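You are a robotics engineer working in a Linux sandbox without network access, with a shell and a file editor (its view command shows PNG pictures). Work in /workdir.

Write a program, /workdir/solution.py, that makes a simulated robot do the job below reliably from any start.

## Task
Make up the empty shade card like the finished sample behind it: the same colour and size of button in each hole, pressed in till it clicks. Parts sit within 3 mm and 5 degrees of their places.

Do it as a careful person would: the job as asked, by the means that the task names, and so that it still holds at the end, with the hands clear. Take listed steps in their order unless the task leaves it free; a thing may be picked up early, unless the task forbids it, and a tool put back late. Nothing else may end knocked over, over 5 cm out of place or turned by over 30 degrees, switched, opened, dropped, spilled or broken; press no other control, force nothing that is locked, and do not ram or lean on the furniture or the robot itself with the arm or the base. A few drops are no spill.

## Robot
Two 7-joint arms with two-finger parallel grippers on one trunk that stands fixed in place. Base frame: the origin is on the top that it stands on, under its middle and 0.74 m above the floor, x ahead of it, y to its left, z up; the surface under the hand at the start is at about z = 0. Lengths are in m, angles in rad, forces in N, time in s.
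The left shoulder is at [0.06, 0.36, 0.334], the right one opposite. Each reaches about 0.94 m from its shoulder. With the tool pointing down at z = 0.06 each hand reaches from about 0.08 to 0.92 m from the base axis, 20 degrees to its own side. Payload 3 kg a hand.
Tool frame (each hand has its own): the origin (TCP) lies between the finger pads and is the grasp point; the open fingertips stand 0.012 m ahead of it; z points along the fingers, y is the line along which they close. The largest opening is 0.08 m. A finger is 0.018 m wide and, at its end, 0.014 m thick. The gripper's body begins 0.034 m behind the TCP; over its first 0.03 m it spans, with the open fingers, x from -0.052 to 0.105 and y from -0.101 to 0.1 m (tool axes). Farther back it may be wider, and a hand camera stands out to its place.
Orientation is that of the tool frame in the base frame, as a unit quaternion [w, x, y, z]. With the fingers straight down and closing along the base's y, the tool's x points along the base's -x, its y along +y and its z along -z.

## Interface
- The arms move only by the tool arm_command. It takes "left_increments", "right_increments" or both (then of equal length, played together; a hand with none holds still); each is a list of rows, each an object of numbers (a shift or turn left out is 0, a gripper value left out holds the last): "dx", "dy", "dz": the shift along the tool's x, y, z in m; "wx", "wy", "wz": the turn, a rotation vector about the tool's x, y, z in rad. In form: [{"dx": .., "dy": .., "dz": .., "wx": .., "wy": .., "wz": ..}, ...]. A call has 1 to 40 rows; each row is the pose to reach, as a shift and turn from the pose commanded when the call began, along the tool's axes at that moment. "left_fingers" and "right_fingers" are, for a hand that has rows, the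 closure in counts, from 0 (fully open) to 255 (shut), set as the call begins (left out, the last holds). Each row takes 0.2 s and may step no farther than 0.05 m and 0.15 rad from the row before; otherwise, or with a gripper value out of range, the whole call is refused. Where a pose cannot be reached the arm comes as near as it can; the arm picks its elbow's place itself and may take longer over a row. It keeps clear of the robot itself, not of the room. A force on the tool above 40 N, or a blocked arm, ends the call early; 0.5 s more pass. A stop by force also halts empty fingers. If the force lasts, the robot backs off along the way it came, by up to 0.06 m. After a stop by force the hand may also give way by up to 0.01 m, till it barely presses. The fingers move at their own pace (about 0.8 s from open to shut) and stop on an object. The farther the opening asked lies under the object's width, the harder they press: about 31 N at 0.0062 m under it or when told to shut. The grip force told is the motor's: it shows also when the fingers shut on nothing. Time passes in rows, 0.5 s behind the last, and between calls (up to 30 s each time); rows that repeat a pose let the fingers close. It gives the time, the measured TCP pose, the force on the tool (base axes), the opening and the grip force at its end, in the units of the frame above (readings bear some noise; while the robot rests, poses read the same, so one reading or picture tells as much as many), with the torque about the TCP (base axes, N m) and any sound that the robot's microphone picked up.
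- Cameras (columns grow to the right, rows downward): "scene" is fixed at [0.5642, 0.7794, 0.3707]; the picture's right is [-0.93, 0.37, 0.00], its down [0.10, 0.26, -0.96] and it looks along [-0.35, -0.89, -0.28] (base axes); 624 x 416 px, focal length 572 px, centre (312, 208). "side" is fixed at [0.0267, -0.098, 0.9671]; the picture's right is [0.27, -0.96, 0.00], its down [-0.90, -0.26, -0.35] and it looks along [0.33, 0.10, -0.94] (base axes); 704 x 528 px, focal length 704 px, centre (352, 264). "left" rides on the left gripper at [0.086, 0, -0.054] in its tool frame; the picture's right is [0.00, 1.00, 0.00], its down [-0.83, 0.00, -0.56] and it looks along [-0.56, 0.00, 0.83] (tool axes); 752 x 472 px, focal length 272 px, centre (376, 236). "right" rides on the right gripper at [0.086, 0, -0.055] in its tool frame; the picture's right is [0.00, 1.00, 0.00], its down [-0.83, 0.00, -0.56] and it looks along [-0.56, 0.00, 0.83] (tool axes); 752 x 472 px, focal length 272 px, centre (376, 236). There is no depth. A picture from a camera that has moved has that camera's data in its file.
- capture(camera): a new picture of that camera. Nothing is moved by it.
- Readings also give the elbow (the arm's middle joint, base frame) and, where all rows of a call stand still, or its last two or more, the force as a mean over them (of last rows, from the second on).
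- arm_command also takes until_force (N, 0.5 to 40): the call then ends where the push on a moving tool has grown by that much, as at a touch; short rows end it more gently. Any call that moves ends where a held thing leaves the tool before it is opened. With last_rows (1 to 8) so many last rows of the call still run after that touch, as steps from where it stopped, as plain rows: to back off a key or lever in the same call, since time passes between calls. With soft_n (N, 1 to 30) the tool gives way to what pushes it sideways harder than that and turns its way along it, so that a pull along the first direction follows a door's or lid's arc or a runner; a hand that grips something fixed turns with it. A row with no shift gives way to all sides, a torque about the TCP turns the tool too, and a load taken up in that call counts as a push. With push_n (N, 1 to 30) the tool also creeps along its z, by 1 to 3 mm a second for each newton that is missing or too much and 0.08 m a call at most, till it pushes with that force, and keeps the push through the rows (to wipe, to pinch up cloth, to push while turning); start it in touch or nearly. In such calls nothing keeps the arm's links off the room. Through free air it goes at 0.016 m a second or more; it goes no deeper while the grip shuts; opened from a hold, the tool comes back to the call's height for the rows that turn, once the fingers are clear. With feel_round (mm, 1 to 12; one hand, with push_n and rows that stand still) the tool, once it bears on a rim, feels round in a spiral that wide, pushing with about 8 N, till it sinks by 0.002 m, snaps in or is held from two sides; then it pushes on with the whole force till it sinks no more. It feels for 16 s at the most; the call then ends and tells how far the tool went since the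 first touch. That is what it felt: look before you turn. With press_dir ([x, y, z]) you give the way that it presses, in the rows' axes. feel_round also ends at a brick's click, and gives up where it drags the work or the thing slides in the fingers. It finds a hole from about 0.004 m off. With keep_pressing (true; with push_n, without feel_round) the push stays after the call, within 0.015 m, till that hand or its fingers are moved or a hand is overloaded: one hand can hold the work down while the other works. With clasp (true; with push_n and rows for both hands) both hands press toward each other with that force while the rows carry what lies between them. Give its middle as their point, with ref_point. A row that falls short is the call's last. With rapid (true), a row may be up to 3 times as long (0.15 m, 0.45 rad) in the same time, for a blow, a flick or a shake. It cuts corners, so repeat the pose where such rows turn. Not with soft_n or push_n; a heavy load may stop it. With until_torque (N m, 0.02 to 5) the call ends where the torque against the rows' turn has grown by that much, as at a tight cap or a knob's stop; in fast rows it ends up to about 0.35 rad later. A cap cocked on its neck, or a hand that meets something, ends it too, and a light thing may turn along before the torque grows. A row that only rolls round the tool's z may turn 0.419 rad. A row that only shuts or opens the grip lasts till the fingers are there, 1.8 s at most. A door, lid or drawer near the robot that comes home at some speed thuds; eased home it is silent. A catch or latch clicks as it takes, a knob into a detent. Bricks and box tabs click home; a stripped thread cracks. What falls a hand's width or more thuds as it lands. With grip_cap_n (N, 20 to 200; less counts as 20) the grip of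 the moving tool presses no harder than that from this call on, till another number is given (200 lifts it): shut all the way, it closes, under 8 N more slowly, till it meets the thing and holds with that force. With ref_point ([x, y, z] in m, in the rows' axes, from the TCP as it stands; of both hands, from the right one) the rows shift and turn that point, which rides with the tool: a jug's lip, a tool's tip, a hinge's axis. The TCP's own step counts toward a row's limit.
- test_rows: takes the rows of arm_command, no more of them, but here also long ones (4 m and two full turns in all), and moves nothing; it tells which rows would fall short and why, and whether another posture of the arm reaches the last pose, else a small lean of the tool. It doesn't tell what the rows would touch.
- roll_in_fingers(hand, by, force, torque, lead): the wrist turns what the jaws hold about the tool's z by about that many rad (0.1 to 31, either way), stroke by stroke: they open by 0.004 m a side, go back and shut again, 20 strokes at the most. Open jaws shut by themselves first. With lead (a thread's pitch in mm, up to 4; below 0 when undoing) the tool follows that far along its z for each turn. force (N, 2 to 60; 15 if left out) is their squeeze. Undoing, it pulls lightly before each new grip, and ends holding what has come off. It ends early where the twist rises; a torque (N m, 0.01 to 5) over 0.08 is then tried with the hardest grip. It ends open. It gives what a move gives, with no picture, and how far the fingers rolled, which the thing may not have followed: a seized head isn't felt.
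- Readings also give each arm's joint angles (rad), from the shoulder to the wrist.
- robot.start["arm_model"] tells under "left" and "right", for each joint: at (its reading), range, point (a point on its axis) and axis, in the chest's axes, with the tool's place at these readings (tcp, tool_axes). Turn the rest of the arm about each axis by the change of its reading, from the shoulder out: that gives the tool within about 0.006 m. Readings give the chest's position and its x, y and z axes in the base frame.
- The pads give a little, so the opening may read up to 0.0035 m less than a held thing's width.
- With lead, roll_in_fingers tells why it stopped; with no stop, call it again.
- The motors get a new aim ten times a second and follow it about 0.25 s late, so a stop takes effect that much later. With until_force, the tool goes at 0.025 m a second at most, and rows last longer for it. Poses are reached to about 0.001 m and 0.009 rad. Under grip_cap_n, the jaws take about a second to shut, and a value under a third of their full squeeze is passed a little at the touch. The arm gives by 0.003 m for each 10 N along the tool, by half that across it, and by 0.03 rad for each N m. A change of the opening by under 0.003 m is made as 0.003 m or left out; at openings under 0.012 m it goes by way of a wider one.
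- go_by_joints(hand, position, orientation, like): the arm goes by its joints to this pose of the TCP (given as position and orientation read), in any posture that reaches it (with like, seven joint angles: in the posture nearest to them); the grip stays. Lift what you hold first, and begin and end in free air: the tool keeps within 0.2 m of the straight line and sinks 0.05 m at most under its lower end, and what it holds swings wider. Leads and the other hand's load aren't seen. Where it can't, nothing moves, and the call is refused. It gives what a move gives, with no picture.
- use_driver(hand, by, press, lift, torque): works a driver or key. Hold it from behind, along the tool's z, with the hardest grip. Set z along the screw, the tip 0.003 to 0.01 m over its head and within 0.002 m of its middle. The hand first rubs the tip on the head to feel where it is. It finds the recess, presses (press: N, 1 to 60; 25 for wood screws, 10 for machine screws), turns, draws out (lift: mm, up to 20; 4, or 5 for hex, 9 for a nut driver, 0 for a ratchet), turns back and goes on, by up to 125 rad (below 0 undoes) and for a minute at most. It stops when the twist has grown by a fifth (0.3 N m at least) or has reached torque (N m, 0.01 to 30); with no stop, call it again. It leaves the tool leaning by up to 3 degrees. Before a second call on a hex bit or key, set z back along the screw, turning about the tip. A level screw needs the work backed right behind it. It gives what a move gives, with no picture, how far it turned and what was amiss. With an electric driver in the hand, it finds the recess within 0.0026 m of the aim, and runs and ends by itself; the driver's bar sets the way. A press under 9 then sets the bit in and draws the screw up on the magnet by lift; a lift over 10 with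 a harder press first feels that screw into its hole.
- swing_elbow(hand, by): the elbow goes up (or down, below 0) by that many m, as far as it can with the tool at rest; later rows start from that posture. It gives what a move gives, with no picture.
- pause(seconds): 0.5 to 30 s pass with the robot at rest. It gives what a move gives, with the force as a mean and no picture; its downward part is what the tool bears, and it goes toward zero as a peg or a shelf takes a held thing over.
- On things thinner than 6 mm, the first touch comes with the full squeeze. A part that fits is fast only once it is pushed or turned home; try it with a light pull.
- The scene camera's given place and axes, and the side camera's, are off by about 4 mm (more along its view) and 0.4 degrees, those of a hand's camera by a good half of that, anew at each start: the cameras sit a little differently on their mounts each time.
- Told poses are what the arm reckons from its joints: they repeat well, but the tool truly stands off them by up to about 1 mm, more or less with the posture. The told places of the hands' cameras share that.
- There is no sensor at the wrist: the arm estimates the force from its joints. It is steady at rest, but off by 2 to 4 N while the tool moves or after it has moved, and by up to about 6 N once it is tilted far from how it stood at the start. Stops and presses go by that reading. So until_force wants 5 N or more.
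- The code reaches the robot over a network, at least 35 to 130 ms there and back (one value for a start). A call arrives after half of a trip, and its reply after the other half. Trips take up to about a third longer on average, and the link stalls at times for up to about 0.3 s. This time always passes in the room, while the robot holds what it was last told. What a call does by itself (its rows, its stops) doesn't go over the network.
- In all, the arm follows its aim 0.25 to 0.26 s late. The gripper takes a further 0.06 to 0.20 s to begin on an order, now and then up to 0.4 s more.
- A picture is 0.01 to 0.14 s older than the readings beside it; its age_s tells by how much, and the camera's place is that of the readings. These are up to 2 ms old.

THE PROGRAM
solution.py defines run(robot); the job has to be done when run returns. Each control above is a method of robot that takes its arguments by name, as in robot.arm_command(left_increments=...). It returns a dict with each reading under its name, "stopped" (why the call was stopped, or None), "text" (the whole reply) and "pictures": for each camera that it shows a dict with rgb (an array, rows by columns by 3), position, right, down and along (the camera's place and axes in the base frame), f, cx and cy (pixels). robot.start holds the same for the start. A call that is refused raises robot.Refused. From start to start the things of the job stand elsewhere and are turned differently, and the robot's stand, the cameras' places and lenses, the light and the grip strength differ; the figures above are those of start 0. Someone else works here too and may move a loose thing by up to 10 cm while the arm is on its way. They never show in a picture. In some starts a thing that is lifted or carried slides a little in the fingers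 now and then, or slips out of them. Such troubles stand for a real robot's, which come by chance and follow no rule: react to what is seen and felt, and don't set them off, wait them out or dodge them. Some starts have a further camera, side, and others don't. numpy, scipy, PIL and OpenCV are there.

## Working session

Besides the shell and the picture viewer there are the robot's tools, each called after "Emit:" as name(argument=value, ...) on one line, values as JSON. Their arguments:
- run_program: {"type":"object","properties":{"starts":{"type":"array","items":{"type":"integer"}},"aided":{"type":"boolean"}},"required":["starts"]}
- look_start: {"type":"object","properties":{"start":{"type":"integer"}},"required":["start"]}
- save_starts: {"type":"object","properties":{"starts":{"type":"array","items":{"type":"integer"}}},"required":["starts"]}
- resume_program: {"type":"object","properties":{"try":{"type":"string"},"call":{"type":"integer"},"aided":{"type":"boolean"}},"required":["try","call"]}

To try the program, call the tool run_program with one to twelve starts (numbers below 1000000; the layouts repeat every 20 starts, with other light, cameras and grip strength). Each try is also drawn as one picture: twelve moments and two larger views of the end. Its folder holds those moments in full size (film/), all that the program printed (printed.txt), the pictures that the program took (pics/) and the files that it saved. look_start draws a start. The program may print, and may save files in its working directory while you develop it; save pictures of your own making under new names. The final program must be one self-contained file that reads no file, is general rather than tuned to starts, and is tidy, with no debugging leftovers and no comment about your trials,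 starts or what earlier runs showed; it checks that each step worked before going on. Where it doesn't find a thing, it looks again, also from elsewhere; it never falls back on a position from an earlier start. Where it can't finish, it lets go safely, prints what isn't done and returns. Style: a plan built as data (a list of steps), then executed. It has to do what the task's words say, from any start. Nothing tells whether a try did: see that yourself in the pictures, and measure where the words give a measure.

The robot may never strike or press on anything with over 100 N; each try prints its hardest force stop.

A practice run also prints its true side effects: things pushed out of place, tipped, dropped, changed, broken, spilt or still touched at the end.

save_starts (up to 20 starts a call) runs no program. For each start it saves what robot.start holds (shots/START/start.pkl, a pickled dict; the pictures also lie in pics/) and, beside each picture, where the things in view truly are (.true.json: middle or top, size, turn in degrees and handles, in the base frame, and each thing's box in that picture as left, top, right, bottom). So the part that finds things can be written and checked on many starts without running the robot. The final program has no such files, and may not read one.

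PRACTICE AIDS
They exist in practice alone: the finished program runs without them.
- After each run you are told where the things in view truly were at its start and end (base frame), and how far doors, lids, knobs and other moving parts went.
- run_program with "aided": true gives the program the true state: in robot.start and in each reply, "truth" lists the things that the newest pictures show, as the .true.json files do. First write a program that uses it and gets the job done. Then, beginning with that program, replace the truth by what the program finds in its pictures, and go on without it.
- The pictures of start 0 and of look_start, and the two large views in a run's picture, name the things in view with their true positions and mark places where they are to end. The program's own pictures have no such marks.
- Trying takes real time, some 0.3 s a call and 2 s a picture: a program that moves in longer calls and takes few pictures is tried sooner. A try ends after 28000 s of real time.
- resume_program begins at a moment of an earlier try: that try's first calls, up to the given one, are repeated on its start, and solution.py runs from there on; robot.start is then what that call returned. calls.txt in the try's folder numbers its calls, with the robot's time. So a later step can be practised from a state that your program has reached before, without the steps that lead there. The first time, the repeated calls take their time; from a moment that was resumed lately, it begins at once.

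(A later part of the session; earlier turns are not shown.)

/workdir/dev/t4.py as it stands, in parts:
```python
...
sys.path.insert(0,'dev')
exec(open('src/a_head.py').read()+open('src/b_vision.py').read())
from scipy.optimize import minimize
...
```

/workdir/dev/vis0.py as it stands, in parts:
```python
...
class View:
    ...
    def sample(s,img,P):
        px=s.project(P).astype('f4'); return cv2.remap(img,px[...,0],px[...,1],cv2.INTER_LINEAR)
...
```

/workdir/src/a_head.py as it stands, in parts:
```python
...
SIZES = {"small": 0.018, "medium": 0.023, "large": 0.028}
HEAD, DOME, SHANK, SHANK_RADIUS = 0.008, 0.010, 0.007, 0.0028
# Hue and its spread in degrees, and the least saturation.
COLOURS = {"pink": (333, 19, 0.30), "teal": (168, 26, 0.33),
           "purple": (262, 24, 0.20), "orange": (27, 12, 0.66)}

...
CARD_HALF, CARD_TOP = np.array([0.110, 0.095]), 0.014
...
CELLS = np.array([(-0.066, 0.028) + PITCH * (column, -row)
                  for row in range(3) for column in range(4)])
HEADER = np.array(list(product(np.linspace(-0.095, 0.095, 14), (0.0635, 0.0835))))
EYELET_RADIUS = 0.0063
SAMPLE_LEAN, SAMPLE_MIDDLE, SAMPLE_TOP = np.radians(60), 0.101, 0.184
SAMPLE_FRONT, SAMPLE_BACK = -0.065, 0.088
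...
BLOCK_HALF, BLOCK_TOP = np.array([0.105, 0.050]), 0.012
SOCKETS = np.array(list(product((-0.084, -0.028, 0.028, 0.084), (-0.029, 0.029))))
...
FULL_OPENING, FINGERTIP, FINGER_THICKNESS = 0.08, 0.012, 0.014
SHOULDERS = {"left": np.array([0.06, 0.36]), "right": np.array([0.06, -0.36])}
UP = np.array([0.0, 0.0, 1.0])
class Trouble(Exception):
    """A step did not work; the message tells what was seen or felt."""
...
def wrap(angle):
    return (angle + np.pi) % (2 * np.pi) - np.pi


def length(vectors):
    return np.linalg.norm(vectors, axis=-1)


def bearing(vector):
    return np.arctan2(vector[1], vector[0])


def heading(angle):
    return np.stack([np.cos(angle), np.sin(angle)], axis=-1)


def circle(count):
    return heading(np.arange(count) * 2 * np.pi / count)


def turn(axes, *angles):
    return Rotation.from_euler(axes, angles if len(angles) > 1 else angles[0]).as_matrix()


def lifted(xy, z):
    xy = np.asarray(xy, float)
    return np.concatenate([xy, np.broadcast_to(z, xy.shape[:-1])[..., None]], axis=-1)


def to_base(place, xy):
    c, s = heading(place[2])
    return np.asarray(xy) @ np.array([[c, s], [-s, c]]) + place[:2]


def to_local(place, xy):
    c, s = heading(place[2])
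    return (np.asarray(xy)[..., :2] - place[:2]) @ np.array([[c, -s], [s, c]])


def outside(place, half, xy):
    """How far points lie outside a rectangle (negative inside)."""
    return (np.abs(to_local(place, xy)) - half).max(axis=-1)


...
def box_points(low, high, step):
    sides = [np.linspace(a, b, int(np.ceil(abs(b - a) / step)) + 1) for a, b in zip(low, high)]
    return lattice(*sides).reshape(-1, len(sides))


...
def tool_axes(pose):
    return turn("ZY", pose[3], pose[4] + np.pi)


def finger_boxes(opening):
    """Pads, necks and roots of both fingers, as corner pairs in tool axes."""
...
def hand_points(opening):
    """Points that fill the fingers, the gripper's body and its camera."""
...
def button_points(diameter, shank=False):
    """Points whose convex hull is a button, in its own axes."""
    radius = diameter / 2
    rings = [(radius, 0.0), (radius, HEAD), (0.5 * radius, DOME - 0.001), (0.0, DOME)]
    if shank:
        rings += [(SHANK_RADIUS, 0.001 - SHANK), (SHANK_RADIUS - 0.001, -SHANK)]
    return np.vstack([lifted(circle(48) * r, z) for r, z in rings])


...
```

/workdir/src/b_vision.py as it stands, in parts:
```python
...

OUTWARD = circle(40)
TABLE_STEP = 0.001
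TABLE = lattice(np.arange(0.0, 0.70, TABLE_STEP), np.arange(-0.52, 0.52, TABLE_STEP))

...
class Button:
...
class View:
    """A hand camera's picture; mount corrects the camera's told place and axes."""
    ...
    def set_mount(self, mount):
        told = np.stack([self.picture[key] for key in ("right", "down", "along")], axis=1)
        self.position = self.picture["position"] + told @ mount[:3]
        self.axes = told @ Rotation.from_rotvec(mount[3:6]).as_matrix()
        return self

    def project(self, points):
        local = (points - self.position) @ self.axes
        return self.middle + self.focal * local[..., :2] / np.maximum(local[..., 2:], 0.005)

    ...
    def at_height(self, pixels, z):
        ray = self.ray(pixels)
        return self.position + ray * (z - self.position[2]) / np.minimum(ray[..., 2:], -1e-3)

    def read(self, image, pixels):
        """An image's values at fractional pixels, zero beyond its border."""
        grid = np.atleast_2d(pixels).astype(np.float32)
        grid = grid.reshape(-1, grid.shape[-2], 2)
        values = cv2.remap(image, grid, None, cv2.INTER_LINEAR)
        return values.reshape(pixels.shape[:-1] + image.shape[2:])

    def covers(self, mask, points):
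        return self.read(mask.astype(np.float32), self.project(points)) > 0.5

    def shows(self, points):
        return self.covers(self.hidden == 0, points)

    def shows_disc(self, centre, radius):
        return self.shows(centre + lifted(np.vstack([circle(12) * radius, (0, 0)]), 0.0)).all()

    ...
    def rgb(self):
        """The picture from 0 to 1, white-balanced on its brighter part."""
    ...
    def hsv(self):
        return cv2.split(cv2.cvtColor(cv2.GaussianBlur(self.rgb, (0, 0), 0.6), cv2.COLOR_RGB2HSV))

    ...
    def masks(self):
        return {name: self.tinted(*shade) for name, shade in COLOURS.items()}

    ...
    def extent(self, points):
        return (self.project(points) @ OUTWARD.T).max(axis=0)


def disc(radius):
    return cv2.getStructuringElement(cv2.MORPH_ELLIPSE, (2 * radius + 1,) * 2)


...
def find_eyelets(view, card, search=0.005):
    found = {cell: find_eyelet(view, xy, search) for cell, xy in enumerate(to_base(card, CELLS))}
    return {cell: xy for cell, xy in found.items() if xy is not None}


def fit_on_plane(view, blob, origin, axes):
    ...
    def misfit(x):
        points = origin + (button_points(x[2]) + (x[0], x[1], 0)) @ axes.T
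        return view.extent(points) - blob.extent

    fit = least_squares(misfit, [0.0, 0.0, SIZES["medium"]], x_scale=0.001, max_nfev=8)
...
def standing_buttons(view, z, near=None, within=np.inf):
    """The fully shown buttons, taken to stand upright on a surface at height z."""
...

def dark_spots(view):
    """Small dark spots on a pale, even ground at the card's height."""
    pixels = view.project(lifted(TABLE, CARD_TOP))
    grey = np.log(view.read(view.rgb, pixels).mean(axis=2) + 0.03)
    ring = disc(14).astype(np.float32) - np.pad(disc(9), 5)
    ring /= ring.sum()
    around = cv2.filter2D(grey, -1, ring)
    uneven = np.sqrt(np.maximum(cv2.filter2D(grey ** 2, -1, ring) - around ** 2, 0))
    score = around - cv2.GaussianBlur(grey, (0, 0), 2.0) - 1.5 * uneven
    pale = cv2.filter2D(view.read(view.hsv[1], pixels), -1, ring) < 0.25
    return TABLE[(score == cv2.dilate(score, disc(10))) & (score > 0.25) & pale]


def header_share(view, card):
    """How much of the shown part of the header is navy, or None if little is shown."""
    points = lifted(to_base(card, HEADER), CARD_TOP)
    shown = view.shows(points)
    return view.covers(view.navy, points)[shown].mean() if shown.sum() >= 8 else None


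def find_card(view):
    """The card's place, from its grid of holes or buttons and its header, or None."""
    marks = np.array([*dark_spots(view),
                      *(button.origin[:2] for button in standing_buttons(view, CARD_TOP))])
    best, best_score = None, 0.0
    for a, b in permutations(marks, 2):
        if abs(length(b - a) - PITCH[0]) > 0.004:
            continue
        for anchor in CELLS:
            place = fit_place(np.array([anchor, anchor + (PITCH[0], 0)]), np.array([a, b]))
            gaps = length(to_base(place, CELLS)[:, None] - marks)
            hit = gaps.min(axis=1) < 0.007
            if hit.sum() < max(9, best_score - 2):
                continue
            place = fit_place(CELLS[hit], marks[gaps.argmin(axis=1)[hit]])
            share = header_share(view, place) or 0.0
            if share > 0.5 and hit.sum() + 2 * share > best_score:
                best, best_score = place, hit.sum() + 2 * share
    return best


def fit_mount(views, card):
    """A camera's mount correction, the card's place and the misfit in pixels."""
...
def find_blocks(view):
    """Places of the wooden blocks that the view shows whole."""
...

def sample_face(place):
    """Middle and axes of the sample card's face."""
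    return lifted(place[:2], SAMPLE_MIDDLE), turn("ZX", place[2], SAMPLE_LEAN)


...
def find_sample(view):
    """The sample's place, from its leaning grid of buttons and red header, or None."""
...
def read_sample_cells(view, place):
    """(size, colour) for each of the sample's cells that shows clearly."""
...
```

```bash
cd /workdir; python3 - <<'E'
s=open('src/a_head.py').read()
s=s.replace('''HEAD, DOME, SHANK, SHANK_RADIUS = 0.008, 0.010, 0.007, 0.0028''','''HEAD, DOME, CHAMFER, DOME_SHARE = 0.008, 0.010, 0.0009, 0.79
SHANK, SHANK_RADIUS = 0.007, 0.0028''')
s=s.replace('''    rings = [(radius, 0.0), (radius, HEAD), (0.5 * radius, DOME - 0.001), (0.0, DOME)]
    if shank:
        rings += [(SHANK_RADIUS, 0.001 - SHANK), (SHANK_RADIUS - 0.001, -SHANK)]
    return np.vstack([lifted(circle(48) * r, z) for r, z in rings])''','''    rings = [(radius - CHAMFER, 0.0), (radius, CHAMFER), (radius, HEAD - CHAMFER),
             (radius - CHAMFER, HEAD), (0.3 * radius, DOME - 0.0003)]
    if shank:
        rings += [(SHANK_RADIUS, CHAMFER - SHANK), (SHANK_RADIUS - CHAMFER, -SHANK)]
    return np.vstack([lifted(circle(64) * r, z) for r, z in rings])''')
s=s.replace("(0.0635, 0.0835))))","np.linspace(0.063, 0.084, 5))))").replace('"orange": (27, 12, 0.66)','"orange": (27, 12, 0.64)')
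open('src/a_head.py','w').write(s)
s=open('src/b_vision.py').read()
s=s.replace("if share > 0.5 and","if share > 0.35 and").replace("if shown.sum() >= 8 else","if shown.sum() >= 20 else")
s=s.replace('''        return view.extent(points) - blob.extent
''','''        return view.extent(points) - EDGE_GLOSS - blob.extent
''')
s=s.replace('''OUTWARD = circle(40)
''','''OUTWARD = circle(40)
EDGE_GLOSS = 0.35  # pixels of a glossy button's outline that mirror its surroundings
''')
s=s.replace('''def dark_spots(view):''','''def match_rims(view, origin, axes, diameter, slack):
    """Slide a button's outline and rims over the picture's edges, by slack pixels.

    Returns the best score and the pixel where the button's origin then lies.
    """
    hull = view.project(origin + button_points(diameter) @ axes.T)
    pixels, normals = [hull[(hull @ OUTWARD.T).argmax(axis=0)]], [OUTWARD]
    if (view.position - origin) @ axes[:, 2] > HEAD:
        for radius in (diameter / 2 - CHAMFER, diameter / 2 * DOME_SHARE):
            rim = view.project(origin + lifted(circle(32) * radius, HEAD) @ axes.T)
            pixels.append(rim)
            normals.append((np.roll(rim, -1, axis=0) - np.roll(rim, 1, axis=0))[:, ::-1] * (1, -1))
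    pixels, normals = np.vstack(pixels), heading(2 * bearing(np.vstack(normals).T))
    best = np.zeros(2)
    for reach, step in ((np.ceil(slack), 1.0), ((0.75, 0.75), 0.25)):
        shifts = best + box_points(-np.array(reach), reach, step)
        scores = (view.read(view.edges, pixels + shifts[:, None]) * normals).sum(axis=2).mean(axis=1)
        best = shifts[scores.argmax()]
    return scores.max(), view.project(origin) + best


def measure_button(view, rough):
    """A standing button's size and exact origin from a close view, or None."""
    slack = 0.005 * view.focal / length(rough.origin - view.position)
    matches = {size: match_rims(view, rough.origin, np.eye(3), diameter, (slack, slack))
               for size, diameter in SIZES.items()}
    size = max(matches, key=lambda name: matches[name][0])
    score, pixel = matches[size]
    if score < 0.25:
        return None
    return Button(rough.colour, size, view.at_height(pixel, rough.origin[2]))


def dark_spots(view):''')
s=s.replace('''def sample_face(place):''','''def socket_is_empty(view, xy):
    """Whether bare wood shows all round a block's hole."""
    return view.covers(view.wood, lifted(xy + circle(16) * 0.007, BLOCK_TOP)).mean() > 0.9


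def bare_table(view):
    """Where the view shows nothing but the plain table top."""
    grey = cv2.GaussianBlur(np.log(view.rgb.mean(axis=2) + 0.05), (0, 0), 0.8)
    busy = (np.abs(grey - cv2.GaussianBlur(grey, (0, 0), 2.5)) > 0.04) | (view.hsv[1] > 0.3)
    busy = cv2.morphologyEx(busy.astype(np.uint8), cv2.MORPH_CLOSE, disc(9))
    return view.covers((busy | view.hidden) == 0, lifted(TABLE, 0.0))


def sample_face(place):''')
open('src/b_vision.py','w').write(s)
E
cat > src/c_arm.py <<'E'
# ------------------------------------------------------------------ moving

@dataclass
class Load:
    """A held button: its origin in tool axes, and the lean that holds it upright."""
    colour: str
    size: str
    offset: np.ndarray
    lean: float

    @property
    def kind(self):
        return self.size, self.colour


def between(start, waypoints, step, turn_step):
    """Poses along straight lines through the waypoints, no farther apart than the steps."""
    poses = []
    for goal in waypoints:
        change = goal - start
        count = max(length(change[:3]) / step, length(change[3:]) / turn_step, 1)
        poses += list(np.linspace(start, goal, int(np.ceil(count)) + 1)[1:])
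        start = goal
    return poses


def raised(pose, by):
    return pose + (0, 0, by, 0, 0)


def at_least(pose, z):
    return raised(pose, max(0.0, z - pose[2]))


class Arm:
    """One arm, moved by absolute poses."""

    def __init__(self, robot, name):
        self.robot, self.name = robot, name
        self.shoulder = SHOULDERS[name]
        self.side = np.sign(self.shoulder[1])
        self.mount = np.zeros(6)
        self.load = None
        self.note(robot.start)
        self.aim, self.aim_axes = self.position, self.axes
        self.pose = np.r_[self.position, bearing(self.axes[:, 1]) - np.pi / 2, 0.0]

    def note(self, reply):
        w, x, y, z = reply[f"{self.name}_orientation"]
        self.axes = Rotation.from_quat([x, y, z, w]).as_matrix()
        self.position = np.array(reply[f"{self.name}_position"])
        self.opening = reply[f"{self.name}_width"]

    def rows(self, poses):
        rows = []
        for pose in poses:
            shift = (pose[:3] - self.aim) @ self.aim_axes
            twist = Rotation.from_matrix(self.aim_axes.T @ tool_axes(pose)).as_rotvec()
            rows.append(dict(zip(("dx", "dy", "dz", "wx", "wy", "wz"), np.r_[shift, twist].tolist())))
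        return {f"{self.name}_increments": rows}

    def can_follow(self, waypoints):
        try:
            reply = self.robot.test_rows(**self.rows(between(self.pose, waypoints, 0.3, 0.8)))
        except self.robot.Refused:
            return False
        return "short" not in reply["text"]

    def move(self, *waypoints, opening=None, step=0.04, **options):
        """Go through the waypoints; a stop ends the move. Returns the last reply."""
        if opening is not None:
            closure = 255 * (1 - opening / FULL_OPENING)
            options[f"{self.name}_fingers"] = int(np.clip(round(closure), 0, 255))
        poses = between(self.pose, waypoints or [self.pose], step, 0.135)
        for first in range(0, len(poses), 22):
            part = poses[first:first + 22]
            reply = self.robot.arm_command(**self.rows(part), **options)
            self.note(reply)
            self.follow_aim(part, reply["stopped"])
            if reply["stopped"]:
                break
        return reply

    def follow_aim(self, poses, stopped):
        """Keep track of the commanded pose, which the next rows are counted from."""
        def twist_from(pose):
            return Rotation.from_matrix(tool_axes(pose).T @ self.axes).as_rotvec()

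        goal = poses[-1]
        miss, twist = self.position - goal[:3], twist_from(goal)
        if stopped or length(miss) > 0.0025 or length(twist) > 0.025:
            reached = min([self.pose, *poses], key=lambda pose: length(twist_from(pose)))
            self.pose = np.r_[self.position, reached[3:]]
            self.aim, self.aim_axes = self.position, self.axes
        else:
            self.pose = goal
            self.aim = goal[:3] + 0.4 * miss
            self.aim_axes = tool_axes(goal) @ Rotation.from_rotvec(0.4 * twist).as_matrix()

    def go(self, *waypoints, **options):
        """Move through free air, and make sure that the hand arrives."""
        reply = self.move(*waypoints, **options)
        if not reply["stopped"] and length(self.position - waypoints[-1][:3]) > 0.003:
            reply = self.move(waypoints[-1])
        if reply["stopped"] or length(self.position - waypoints[-1][:3]) > 0.006:
            raise Trouble(f"the {self.name} hand did not arrive: {reply['stopped'] or 'fell short'}")

    def grips(self, size):
        return -0.0038 < self.opening - SIZES[size] < 0.001

    def load_frame(self):
        """Origin and axes of the held button."""
        return (self.position + self.axes @ self.load.offset,
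                self.axes @ turn("Y", np.pi - self.load.lean))

    def look(self):
        picture = self.robot.capture(camera=self.name)["pictures"][self.name]
        boxes = [*finger_boxes(self.opening), ((-0.03, -0.1, -0.042), (0.02, 0.1, -0.1))]
        in_the_way = [self.position + box_points(*box, 1.0) @ self.axes.T for box in boxes]
        if self.load:
            origin, axes = self.load_frame()
            in_the_way.append(origin + button_points(SIZES[self.load.size], True) @ axes.T)
        return View(picture, self.mount, in_the_way)


E
cat > src/d_job.py <<'E'
# ------------------------------------------------------------ the workplace

CRUISE, ABOVE_ALL = 0.07, 0.23
GRIP_HEIGHT = FINGERTIP + 0.0018  # of the TCP over a button's origin
HUB = np.array([0.33, 0.0])
NEAREST, FARTHEST = 0.272, 0.77  # a hand's working range from its own shoulder
PILLARS = [(SHOULDERS["left"], 0.094), (SHOULDERS["right"], 0.094), (np.array([0.0, 0.005]), 0.08)]
TALL_GAP, LOW_GAP = 0.012, 0.001


class Bench:
    """What is known of the things on the table, and the room that they leave."""

    def __init__(self):
        self.card = self.sample = None
        self.blocks = []
        self.stock = []
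        self.wanted = {}
        self.filled = set()
        self.bare = np.zeros(TABLE.shape[:2], bool)

    def hole(self, cell):
        return lifted(to_base(self.card, CELLS[cell]), CARD_TOP)

    def slabs(self):
        blocks = [(place, BLOCK_HALF, BLOCK_TOP) for place in self.blocks]
        return blocks + ([] if self.card is None else [(self.card, CARD_HALF, CARD_TOP)])

    def tall_gap(self, points):
        """The least gap between points and the sample or the robot's pillars."""
        gaps = [length(points[:, :2] - centre) - radius for centre, radius in PILLARS]
        if self.sample is None:
            gaps.append(points[:, 2] - SAMPLE_TOP)
        else:
            across, depth = to_local(self.sample, points).T
            middle, axes = sample_face(self.sample)
            gaps.append(np.max([np.abs(across) - CARD_HALF[0], depth - SAMPLE_BACK,
                                SAMPLE_FRONT - depth, points[:, 2] - SAMPLE_TOP,
                                (points - middle) @ axes[:, 2] - DOME - 0.004], axis=0))
        return np.min(gaps)

    def button_gap(self, points, apart_from):
        """The least gap between points and the buttons other than the one at a spot."""
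        others = [(button.origin, SIZES[button.size]) for button in self.stock]
        others += [(self.hole(cell), SIZES[self.wanted[cell][0]]) for cell in self.filled]
        points = points[points[:, 2] < 0.04]
        gaps = [np.maximum(length(points[:, :2] - origin[:2]) - diameter / 2,
                           points[:, 2] - origin[2] - DOME)
                for origin, diameter in others if length(origin[:2] - apart_from[:2]) > 0.012]
        return np.min(gaps, initial=1.0)

    def over_clutter(self, points):
        """The share of the hand's low parts that hangs over things of unknown height."""
        low = points[points[:, 2] < 0.12, :2]
        index = np.round((low - TABLE[0, 0]) / TABLE_STEP).astype(int)
        known = self.bare[tuple(np.clip(index, 0, np.array(self.bare.shape) - 1).T)]
        for place, half, _ in self.slabs():
            known |= outside(place, half, low) < 0.02
        return 1 - known.mean() if len(low) else 0.0

    def poses_for(self, arm, origin, offset, lean, opening):
        """(cost, pose) for the ways to bring a point of the hand, at offset, to origin."""
        radial = origin[:2] - arm.shoulder
        if not NEAREST < length(radial) < FARTHEST:
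            return []
        hand, found = hand_points(opening), []
        for swing in np.arange(-2.1, 1.3, 0.15):
            pose = np.r_[origin, bearing(radial) + arm.side * swing, lean]
            pose[:3] -= tool_axes(pose) @ offset
            points = pose[:3] + hand @ tool_axes(pose).T
            tall, low = self.tall_gap(points), self.button_gap(points, origin)
            if tall > TALL_GAP and low > LOW_GAP:
                found.append((0.5 * abs(swing) + 40 * max(0, 0.04 - tall) + 150 * max(0, 0.007 - low)
                              + 10 * self.over_clutter(points) + 3 * abs(length(radial) - 0.42), pose))
        return sorted(found, key=lambda option: option[0])

    def routes(self, arm, goal, opening):
        """Lists of waypoints to a goal that keep the hand clear, the shortest first."""
        def gate(pose, z):
            way = HUB - pose[:2]
            return at_least(pose + np.r_[way * min(1, 0.12 / (length(way) + 1e-6)), 0, 0, 0], z)

        def gap(pose):
            return self.tall_gap(pose[:3] + hand @ tool_axes(pose).T)

        hand, start = hand_points(opening), arm.pose
        leave = [raised(start, 0.012), at_least(start, CRUISE)] if start[2] < CRUISE - 0.012 else []
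        arrive = [at_least(goal, CRUISE), goal] if goal[2] < CRUISE else [goal]
        needed = min(TALL_GAP, gap(start)) - 0.002
        for middle in ([], *([gate(start, z), gate(goal, z)] for z in (CRUISE, 0.15, ABOVE_ALL)),
                       [at_least(start, ABOVE_ALL), at_least(goal, ABOVE_ALL)]):
            route = leave + middle + arrive
            if all(gap(pose) > needed for pose in between(start, route, 0.015, 0.12)):
                yield route


# ------------------------------------------------------------------ the job

class Job:
    def __init__(self, robot):
        self.robot = robot
        self.arms = {name: Arm(robot, name) for name in SHOULDERS}
        self.bench = Bench()
        self.active = None

    # Getting about

    def overlook(self, arm):
        return np.array([0.40, arm.side * 0.13, 0.26, 0.0, 0.42])

    def park(self, arm):
        if arm is self.active and (arm.pose[2] < ABOVE_ALL or arm.side * arm.pose[1] < 0):
            self.travel(arm, [np.r_[HUB + (0.04, arm.side * 0.1), ABOVE_ALL, 0.0, 0.0]])
        arm.go(np.array([0.42, arm.side * 0.38, 0.56, 0.0, 0.0]))
        if arm is self.active:
            self.active = None

    def engage(self, arm):
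        """Give the table to one arm; the other waits high up at its own side."""
        if arm is not self.active:
            if self.active:
                self.park(self.active)
            self.active = arm
            arm.go(self.overlook(arm))

    def travel(self, arm, goals, hover=0.0, opening=None):
        """Go to hover over the first of the goals that can be reached, and return that goal."""
        self.engage(arm)
        for goal in goals[:8]:
            for route in self.bench.routes(arm, raised(goal, hover), opening or arm.opening):
                if arm.can_follow([*route, goal]):
                    arm.go(*route, opening=opening)
                    return goal
        raise Trouble(f"the {arm.name} hand finds no clear way")

    def overviews(self, arm):
        """Views of the whole table, each from another spot."""
        for dx, dy, dz, dlean in ((0, 0, 0, 0), (0.04, -0.12, 0.03, 0.1), (-0.03, 0.08, -0.02, -0.15)):
            pose = self.overlook(arm) + (dx, arm.side * dy, dz, 0, dlean)
            self.engage(arm)
            if length(arm.pose - pose) > 0.01:
                self.travel(arm, [pose], opening=None if arm.load else FULL_OPENING)
            yield arm.look()

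    # Looking

    def clear_the_view(self):
        for arm in self.arms.values():
            self.park(arm)

    def take_stock(self, view):
        """Note the blocks that a view shows, and the buttons in them."""
        bench = self.bench
        buttons = standing_buttons(view, BLOCK_TOP)
        for block in find_blocks(view):
            if not view.shows(lifted(to_base(block, SOCKETS * 1.2), BLOCK_TOP)).all():
                continue
            bench.blocks = [b for b in bench.blocks if length(b[:2] - block[:2]) > 0.16]
            bench.stock = [button for button in bench.stock
                           if any(outside(b, BLOCK_HALF, button.origin) < 0 for b in bench.blocks)]
            bench.blocks.append(block)
            for socket in to_base(block, SOCKETS):
                here = [b for b in buttons if length(b.origin[:2] - socket) < 0.009]
                if here:
                    bench.stock.append(here[0])
                elif not socket_is_empty(view, socket):
                    bench.stock.append(Button("other", "large", lifted(socket, BLOCK_TOP)))

    def survey(self, hand):
        arm = self.arms[hand]
        for view in self.overviews(arm):
            self.take_stock(view)
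            self.bench.bare |= bare_table(view)
            card = find_card(view)
            if card is not None:
                self.bench.card = card
                return view
        raise Trouble("the empty card is not in sight")

    def read_sample(self, hand):
        arm, bench = self.arms[hand], self.bench
        readings = []
        for across, back in ((0, 0), (0, 0), (0.05, 0.02), (-0.05, 0.02), (0.14, 0.05), (-0.14, 0.05)):
            if bench.sample is None:
                pose = np.array([0.42 - back, bench.card[1] + across, ABOVE_ALL, 0.0, -0.3])
            else:
                pose = np.r_[to_base(bench.sample, (across, -0.075 - back)), 0.215,
                             bench.sample[2] + np.pi / 2, -0.35]
            self.travel(arm, [pose], opening=FULL_OPENING)
            view = arm.look()
            place = find_sample(view)
            if place is not None:
                bench.sample = place
                readings += read_sample_cells(view, place).items()
                bench.wanted = dict(r for r in sorted(readings, key=readings.count) if readings.count(r) > 1)
                if len(bench.wanted) == len(CELLS):
                    return
        raise Trouble("the sample could not be read")

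    def calibrate(self, hand):
        """Find how the hand's camera sits, from views of the eyelets at several turns."""
        arm, bench = self.arms[hand], self.bench
        overview = self.survey(hand)
        middle = to_base(bench.card, CELLS.mean(axis=0))
        radial = middle - arm.shoulder
        middle = middle + radial / length(radial) * max(0.015, 0.33 - length(radial))
        views = []
        for swing, z in ((1.1, 0.10), (0.3, 0.07), (-0.6, 0.10)):
            yaw = bearing(radial) + arm.side * swing
            self.travel(arm, [np.r_[middle - (back, 0), z + back, yaw, 0.0] for back in (0, 0.03, 0.06)],
                        opening=FULL_OPENING)
            views.append(arm.look())
        mount, card, misfit = fit_mount(views, bench.card)
        DEBUG('calib', hand, np.round(mount * 1e3, 1), np.round(card, 4), round(misfit, 2))
        if misfit > 0.7 or length(mount[:3]) > 0.012 or length(mount[3:]) > 0.025:
            raise Trouble(f"the {hand} camera's views of the card do not agree")
        arm.mount, bench.card = mount, card
        self.take_stock(overview.set_mount(mount))

    def card_eyelets(self, view):
        """The open holes that a close view shows, if the card still lies where it did."""
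        bench = self.bench
        eyelets = {c: xy for c, xy in find_eyelets(view, bench.card).items() if c not in bench.filled}
        agree = []
        for cell in range(len(CELLS)):
            hole = bench.hole(cell)
            if cell in bench.filled and view.shows_disc(hole + UP * HEAD, 0.007):
                top = hole + lifted(circle(8) * 0.004, HEAD)
                agree.append(view.covers(view.masks[bench.wanted[cell][1]], top).mean() > 0.2)
            elif view.shows_disc(hole, 0.012) and length(hole - view.position) < 0.17:
                agree.append(cell in eyelets)
        share = header_share(view, bench.card)
        DEBUG('card', sum(agree), len(agree), share)
        if agree.count(False) > len(agree) // 6 or (share is not None and share < 0.3):
            return {}
        return eyelets

    # Handling buttons

    def ways_to_take(self, button, cell):
        """(cost, arm, poses) for the arms that can both take a button and bring it to a cell."""
        bench, ways = self.bench, []
        for arm, lean in product(self.arms.values(), (0.0, -0.2)):
            offset = np.array([0.0, 0.0, GRIP_HEIGHT + 0.009 * abs(lean)])
            takes = bench.poses_for(arm, button.origin, offset, lean, SIZES[button.size] + 0.014)
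            puts = takes and bench.poses_for(arm, bench.hole(cell), offset, lean, SIZES[button.size] + 0.004)
            if puts:
                cost = takes[0][0] + puts[0][0] + 20 * abs(lean) + 1.5 * (arm is not self.active)
                ways.append((cost, arm, [pose for _, pose in takes]))
        return sorted(ways, key=lambda way: way[0])

    def fetch(self, cell):
        bench = self.bench
        size, colour = bench.wanted[cell]
        matches = [b for b in bench.stock if b.kind == (size, colour)]
        if not matches:
            self.survey("left"), self.survey("right")
            raise Trouble(f"no {size} {colour} button is in sight")
        button = matches[0]
        ways = self.ways_to_take(button, cell)
        if not ways:
            raise Trouble(f"the {size} {colour} button is out of reach")
        _, arm, poses = ways[0]
        pose = self.travel(arm, poses, hover=0.036, opening=SIZES[size] + 0.014)
        view = arm.look()
        seen = [b for b in standing_buttons(view, BLOCK_TOP, button.origin, 0.015) if b.colour == colour]
        seen = seen and measure_button(view, seen[0])
        if not seen:
            self.survey(arm.name)
            raise Trouble(f"the {size} {colour} button is no longer where it was")
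        DEBUG('seen', arm.name, np.round(pose, 2), seen, np.round((seen.origin - button.origin) * 1e3, 1))
        pose = pose + np.r_[seen.origin - button.origin, 0, 0]
        button.size, button.origin = seen.size, seen.origin
        if seen.size != size:
            raise Trouble(f"seen from close by, the {colour} button is {seen.size}")
        arm.go(raised(pose, 0.02), pose, until_force=12)
        arm.move(opening=0.0)
        if not arm.grips(size):
            arm.move(opening=SIZES[size] + 0.014)
            raise Trouble(f"the fingers did not close on a {size} button")
        bench.stock.remove(button)
        arm.load = Load(colour, size, (seen.origin - arm.position) @ arm.axes * (1, 0, 1), pose[4])

    def measure_load(self, arm, view):
        origin, axes = arm.load_frame()
        score, pixel = match_rims(view, origin, axes, SIZES[arm.load.size], (4, 16))
        seen = view.at_height(pixel, origin[2])
        DEBUG('load', round(score, 2), np.round((seen - origin) @ arm.axes * 1e3, 1), np.round(arm.load.offset * 1e3, 1))
        return seen

    def press(self, cell):
        arm, bench = self.active, self.bench
        load = arm.load
        poses = bench.poses_for(arm, bench.hole(cell), load.offset, load.lean, SIZES[load.size] + 0.004)
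        pose = self.travel(arm, [pose for _, pose in poses], hover=0.032)
        view = arm.look()
        eyelets = self.card_eyelets(view)
        if cell not in eyelets:
            self.survey(arm.name)
            raise Trouble("the card is no longer where it was")
        DEBUG('eyelet', np.round(pose, 2), np.round((eyelets[cell] - bench.hole(cell)[:2]) * 1e3, 1))
        bench.card[:2] += eyelets[cell] - bench.hole(cell)[:2]
        home = np.r_[arm.position + bench.hole(cell) - self.measure_load(arm, view), pose[3:]]
        reply = arm.move(raised(home, 0.015), raised(home, -0.008), until_force=18)
        DEBUG('press', np.round((arm.position - home[:3]) * 1e3, 1), reply.get('heard'), bool(reply['stopped']))
        if "snap" not in reply["text"]:
            raise Trouble("no snap")
        arm.move(opening=arm.opening + 0.0055)
        arm.load = None
        bench.filled.add(cell)

    def fill(self, cell):
        arm = self.active
        if arm and arm.load and not arm.grips(arm.load.size):
            DEBUG('LOST', arm.opening)
            arm.load = None
            arm.look()
        if not (arm and arm.load):
            self.fetch(cell)
        self.press(cell)


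def run(robot):
    job = Job(robot)
    plan = [(job.clear_the_view,), (job.survey, "right"), (job.read_sample, "right"), (job.calibrate, "right"),
            (job.calibrate, "left")] + [(job.fill, cell) for cell in (4, 8, 9, 2, 6, 10, 7, 5, 1, 11, 3, 0)] + [(job.survey, "right"), (job.clear_the_view,)]
    for action, *args in plan:
        for attempt in range(3):
            try:
                DEBUG('STEP', action.__name__, args)
                action(*args)
                break
            except Trouble as trouble:
                print(action.__name__, args, trouble)
                DEBUG('TROUBLE', trouble)
        if job.active and job.active.load:
            return
E
cat > dev/wrap.py <<'E'


# ---- practice wrapper (not part of the final program)
import pickle as _pk, traceback as _tb
_LOG=[]; _TXT=open('debug.txt','w')
def DEBUG(*a): print(f'[{len(_LOG)}]',*a,file=_TXT,flush=True)
class _Spy:
    def __init__(s,r): s._r=r; s.start=r.start; s.Refused=r.Refused
    def __getattr__(s,n):
        f=getattr(s._r,n)
        def call(**kw):
            rep=f(**kw); _LOG.append((n,kw,rep))
            if n!='test_rows' and (rep.get('stopped') or rep.get('heard')): DEBUG('   ->',rep.get('t'),str(rep.get('stopped'))[:110],rep.get('heard'))
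            if n=='test_rows' and 'short' in rep['text']: DEBUG('   test',rep['text'][:150])
            return rep
        return call
_run=run
def run(robot):
    try: _run(_Spy(robot))
    finally: _pk.dump((robot.start,_LOG),open('log.pkl','wb'))
E
cat > dev/build.sh <<'E'
#!/bin/sh
cd /workdir; cat src/[a-z]_*.py dev/wrap.py $1 > solution.py; python3 -m py_compile solution.py
E
chmod +x dev/build.sh; dev/build.sh; df -h . | tail -1
```

```text
/dev/vda        252G  1.7G   80G   2% /
```

Emit:
run_program(starts=[21], aided=true)

```text
start 21: the program ran to its end; ended at 222 s after 171 calls; force stops 0; side effects: none; picture: runs/008_start21/film.png
truly, at the start (base frame, m): empty shade card middle [0.287, -0.004, 0.007], turned -79.0 degrees; large teal button middle [0.255, 0.248, 0.014], turned 91.0 degrees; medium orange button middle [0.311, 0.25, 0.014], turned 91.0 degrees; large purple button middle [0.367, 0.251, 0.014], turned 91.0 degrees; small purple button middle [0.423, 0.252, 0.014], turned 91.0 degrees; medium pink button middle [0.256, 0.19, 0.014], turned 91.0 degrees; large pink button middle [0.368, 0.193, 0.014], turned 91.0 degrees; medium purple button middle [0.424, 0.194, 0.014], turned 91.0 degrees; medium teal button middle [0.24, -0.176, 0.014], turned 87.0 degrees; small pink button middle [0.408, -0.184, 0.014], turned 87.0 degrees; small teal button middle [0.238, -0.234, 0.014], turned 87.0 degrees; large orange button middle [0.294, -0.237, 0.014], turned 87.0 degrees; small orange button middle [0.35, -0.239, 0.014], turned 87.0 degrees; finished sample card middle [0.581, 0.061, 0.091], turned -64.0 degrees; small black button middle [0.352, -0.181, 0.014], turned 87.0 degrees; orange button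 pot middle [0.455, -0.34, 0.021], turned -90.0 degrees
truly, at the end (base frame, m): empty shade card middle [0.286, -0.008, 0.007], turned -79.0 degrees; large teal button middle [0.22, -0.002, 0.016], turned 34.0 degrees; medium orange button middle [0.284, -0.088, 0.016], turned 74.0 degrees; large purple button middle [0.229, -0.05, 0.016], turned 89.0 degrees; small purple button middle [0.321, -0.032, 0.016], turned 66.0 degrees; medium pink button middle [0.257, 0.054, 0.016], turned 85.0 degrees; large pink button middle [0.211, 0.045, 0.016], turned 121.0 degrees; medium purple button middle [0.275, -0.041, 0.016], turned 159.0 degrees; medium teal button middle [0.266, 0.006, 0.016], turned 116.0 degrees; small pink button middle [0.303, 0.062, 0.016], turned 94.0 degrees; small teal button middle [0.312, 0.015, 0.016], turned 141.0 degrees; large orange button middle [0.238, -0.097, 0.016], turned 113.0 degrees; small orange button middle [0.33, -0.079, 0.016], turned 93.0 degrees
```

```bash
cd /workdir; grep -v -e '->' $(ls -d runs/* | tail -1)/debug.txt | cut -c1-190
```

```text
[0] STEP clear_the_view []
[2] STEP survey ['right']
[4] STEP read_sample ['right']
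[10] STEP calibrate ['right']
[22] calib right [-0.3  0.   7.1  2.8 -0.9 -0.3] [ 0.2882 -0.0027 -1.3657] 0.29
[22] STEP calibrate ['left']
[36] calib left [ 1.  -0.8 -1.1  0.8  2.8  1.9] [ 0.2888 -0.003  -1.3719] 0.16
[36] STEP fill [4]
[43] seen right [0.26 0.19 0.03 1.23 0.  ] Button(colour='pink', size='medium', origin=array([0.25504414, 0.19050741, 0.012     ])) [-0.4 -0.2 -0. ]
[48] card 7 7 0.6666666666666666
[48] eyelet [0.26 0.06 0.03 1.13 0.  ] [-0.3  0.4]
[48] load 0.36 [-0.1  0.7  0. ] [ 0.4 -0.  14.4]
[49] press [-0.2 -0.3 -0.2] snap True
[50] STEP fill [8]
[53] seen right [0.37 0.19 0.03 0.46 0.  ] Button(colour='pink', size='large', origin=array([0.36655348, 0.19264018, 0.012     ])) [-1.7 -0.8 -0. ]
[58] card 5 5 0.725
[58] eyelet [0.21 0.05 0.03 1.07 0.  ] [-0.2 -0.5]
[58] load 0.33 [ 0.3  0.6 -0. ] [ 0.3  0.  13.5]
[59] press [ 0.2 -0.7  0.2] snap True
[60] STEP fill [9]
[63] seen right [0.25 0.25 0.03 1.86 0.  ] Button(colour='teal', size='large', origin=array([0.25351726, 0.24827884, 0.012     ])) [-0.3 -1.2 -0. ]
[68] card 5 5 0.6808510638297872
[68] eyelet [0.22 0.   0.03 0.85 0.  ] [0.9 0.4]
[68] load 0.47 [-0.2  0.5  0. ] [-0.1  0.  13.1]
[69] press [-0.4 -0.2 -0.1] snap True
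[70] STEP fill [2]
[73] seen right [0.42 0.25 0.03 1.34 0.  ] Button(colour='purple', size='small', origin=array([0.42121266, 0.25208345, 0.012     ])) [-1.7 -0.8  0. ]
[78] card 9 9 0.8260869565217391
[78] eyelet [ 0.32 -0.03  0.03  0.9   0.  ] [-0.7 -0.7]
[78] load 0.37 [-0.7  1.2  0. ] [ 0.   0.  13.8]
[79] press [ 0.1  0.2 -0.4] snap True
[80] STEP fill [6]
[83] seen right [ 0.42  0.19  0.03 -0.21  0.  ] Button(colour='purple', size='medium', origin=array([0.42247663, 0.19414511, 0.012     ])) [-2.  -0.6 -0. ]
[88] card 7 7 0.6862745098039216
[88] eyelet [ 0.28 -0.04  0.03  0.98  0.  ] [ 0.1 -1.4]
[88] load 0.37 [-1.6  1.   0. ] [ 0.   0.  13.9]
[89] press [ 0.1 -0.3 -0.1] snap True
[90] STEP fill [10]
[93] seen right [0.37 0.25 0.03 1.11 0.  ] Button(colour='purple', size='large', origin=array([0.36573545, 0.25164818, 0.012     ])) [-1.  -0.2 -0. ]
[98] card 4 4 0.7209302325581395
[98] eyelet [ 0.23 -0.05  0.03  1.07  0.  ] [ 0.  -0.5]
[98] load 0.42 [-0.7  0.7 -0. ] [-0.2  0.  14.2]
[99] press [ 0.1  0.  -1.4] snap True
[100] STEP fill [7]
[103] seen right [0.31 0.25 0.03 1.18 0.  ] Button(colour='orange', size='medium', origin=array([0.3086889 , 0.24975365, 0.012     ])) [-1.8  0.  -0. ]
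[108] card 6 6 0.5428571428571428
[108] eyelet [ 0.29 -0.09  0.03  0.88  0.  ] [-1.1 -1.6]
[108] load 0.49 [-1.5  1.1  0. ] [ 0.1  0.  13.9]
[109] press [-0.4  0.5 -1.1] snap True
[110] STEP fill [5]
[117] seen left [ 0.24 -0.18  0.03 -1.25  0.  ] Button(colour='teal', size='medium', origin=array([ 0.24007811, -0.17518114,  0.012     ])) [ 1.5  1.1 -0. ]
[122] card 6 6 0.673469387755102
[122] eyelet [ 0.27  0.01  0.03 -0.74  0.  ] [ 1.1 -0.5]
[122] load 0.43 [-1.5  0.2 -0. ] [ 0.1  0.  13.8]
[123] press [-0.3  0.4  0.1] snap True
[124] STEP fill [1]
[127] seen left [ 0.24 -0.23  0.03 -1.88  0.  ] Button(colour='teal', size='small', origin=array([ 0.23788874, -0.2335476 ,  0.012     ])) [ 2.   0.8 -0. ]
[132] card 9 9 0.7755102040816326
[132] eyelet [ 0.31  0.02  0.03 -0.94  0.  ] [-0.1 -0.4]
[132] load 0.37 [-0.3  0.   0. ] [-0.3 -0.  14.2]
[133] press [-0.2  0.1  0.1] snap True
[134] STEP fill [11]
[137] seen left [ 0.29 -0.24  0.03 -1.2   0.  ] Button(colour='orange', size='large', origin=array([ 0.29394657, -0.2360857 ,  0.012     ])) [ 1.9  1.1 -0. ]
[142] card 7 7 0.7111111111111111
[142] eyelet [ 0.24 -0.1   0.03 -0.75  0.  ] [-1.   0.9]
[142] load 0.42 [0.1 0.1 0. ] [-0.1  0.  13.1]
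[143] press [-0.9  0.2 -0. ] snap True
[144] STEP fill [3]
[147] seen left [ 0.35 -0.24  0.03 -1.12  0.  ] Button(colour='orange', size='small', origin=array([ 0.34919233, -0.23937553,  0.012     ])) [ 1.1  0.6 -0. ]
[152] card 7 7 0.7083333333333334
[152] eyelet [ 0.33 -0.08  0.03 -1.02  0.  ] [-0.3 -0.7]
[152] load 0.39 [ 0.6 -0.1  0. ] [ 0.1 -0.  13.5]
[153] press [-0.3  0.3  0.2] snap True
[154] STEP fill [0]
[157] seen left [ 0.41 -0.18  0.03 -1.    0.  ] Button(colour='pink', size='small', origin=array([ 0.40799405, -0.18372347,  0.012     ])) [ 1.1  0.4 -0. ]
[162] card 9 9 0.5909090909090909
[162] eyelet [ 0.3   0.06  0.03 -0.89  0.  ] [ 1.2 -0. ]
[162] load 0.39 [ 0.6 -0.1  0. ] [ 0.2  0.  13.9]
[163] press [0.1 0.3 0. ] snap True
[164] STEP survey ['right']
[169] STEP clear_the_view []
```

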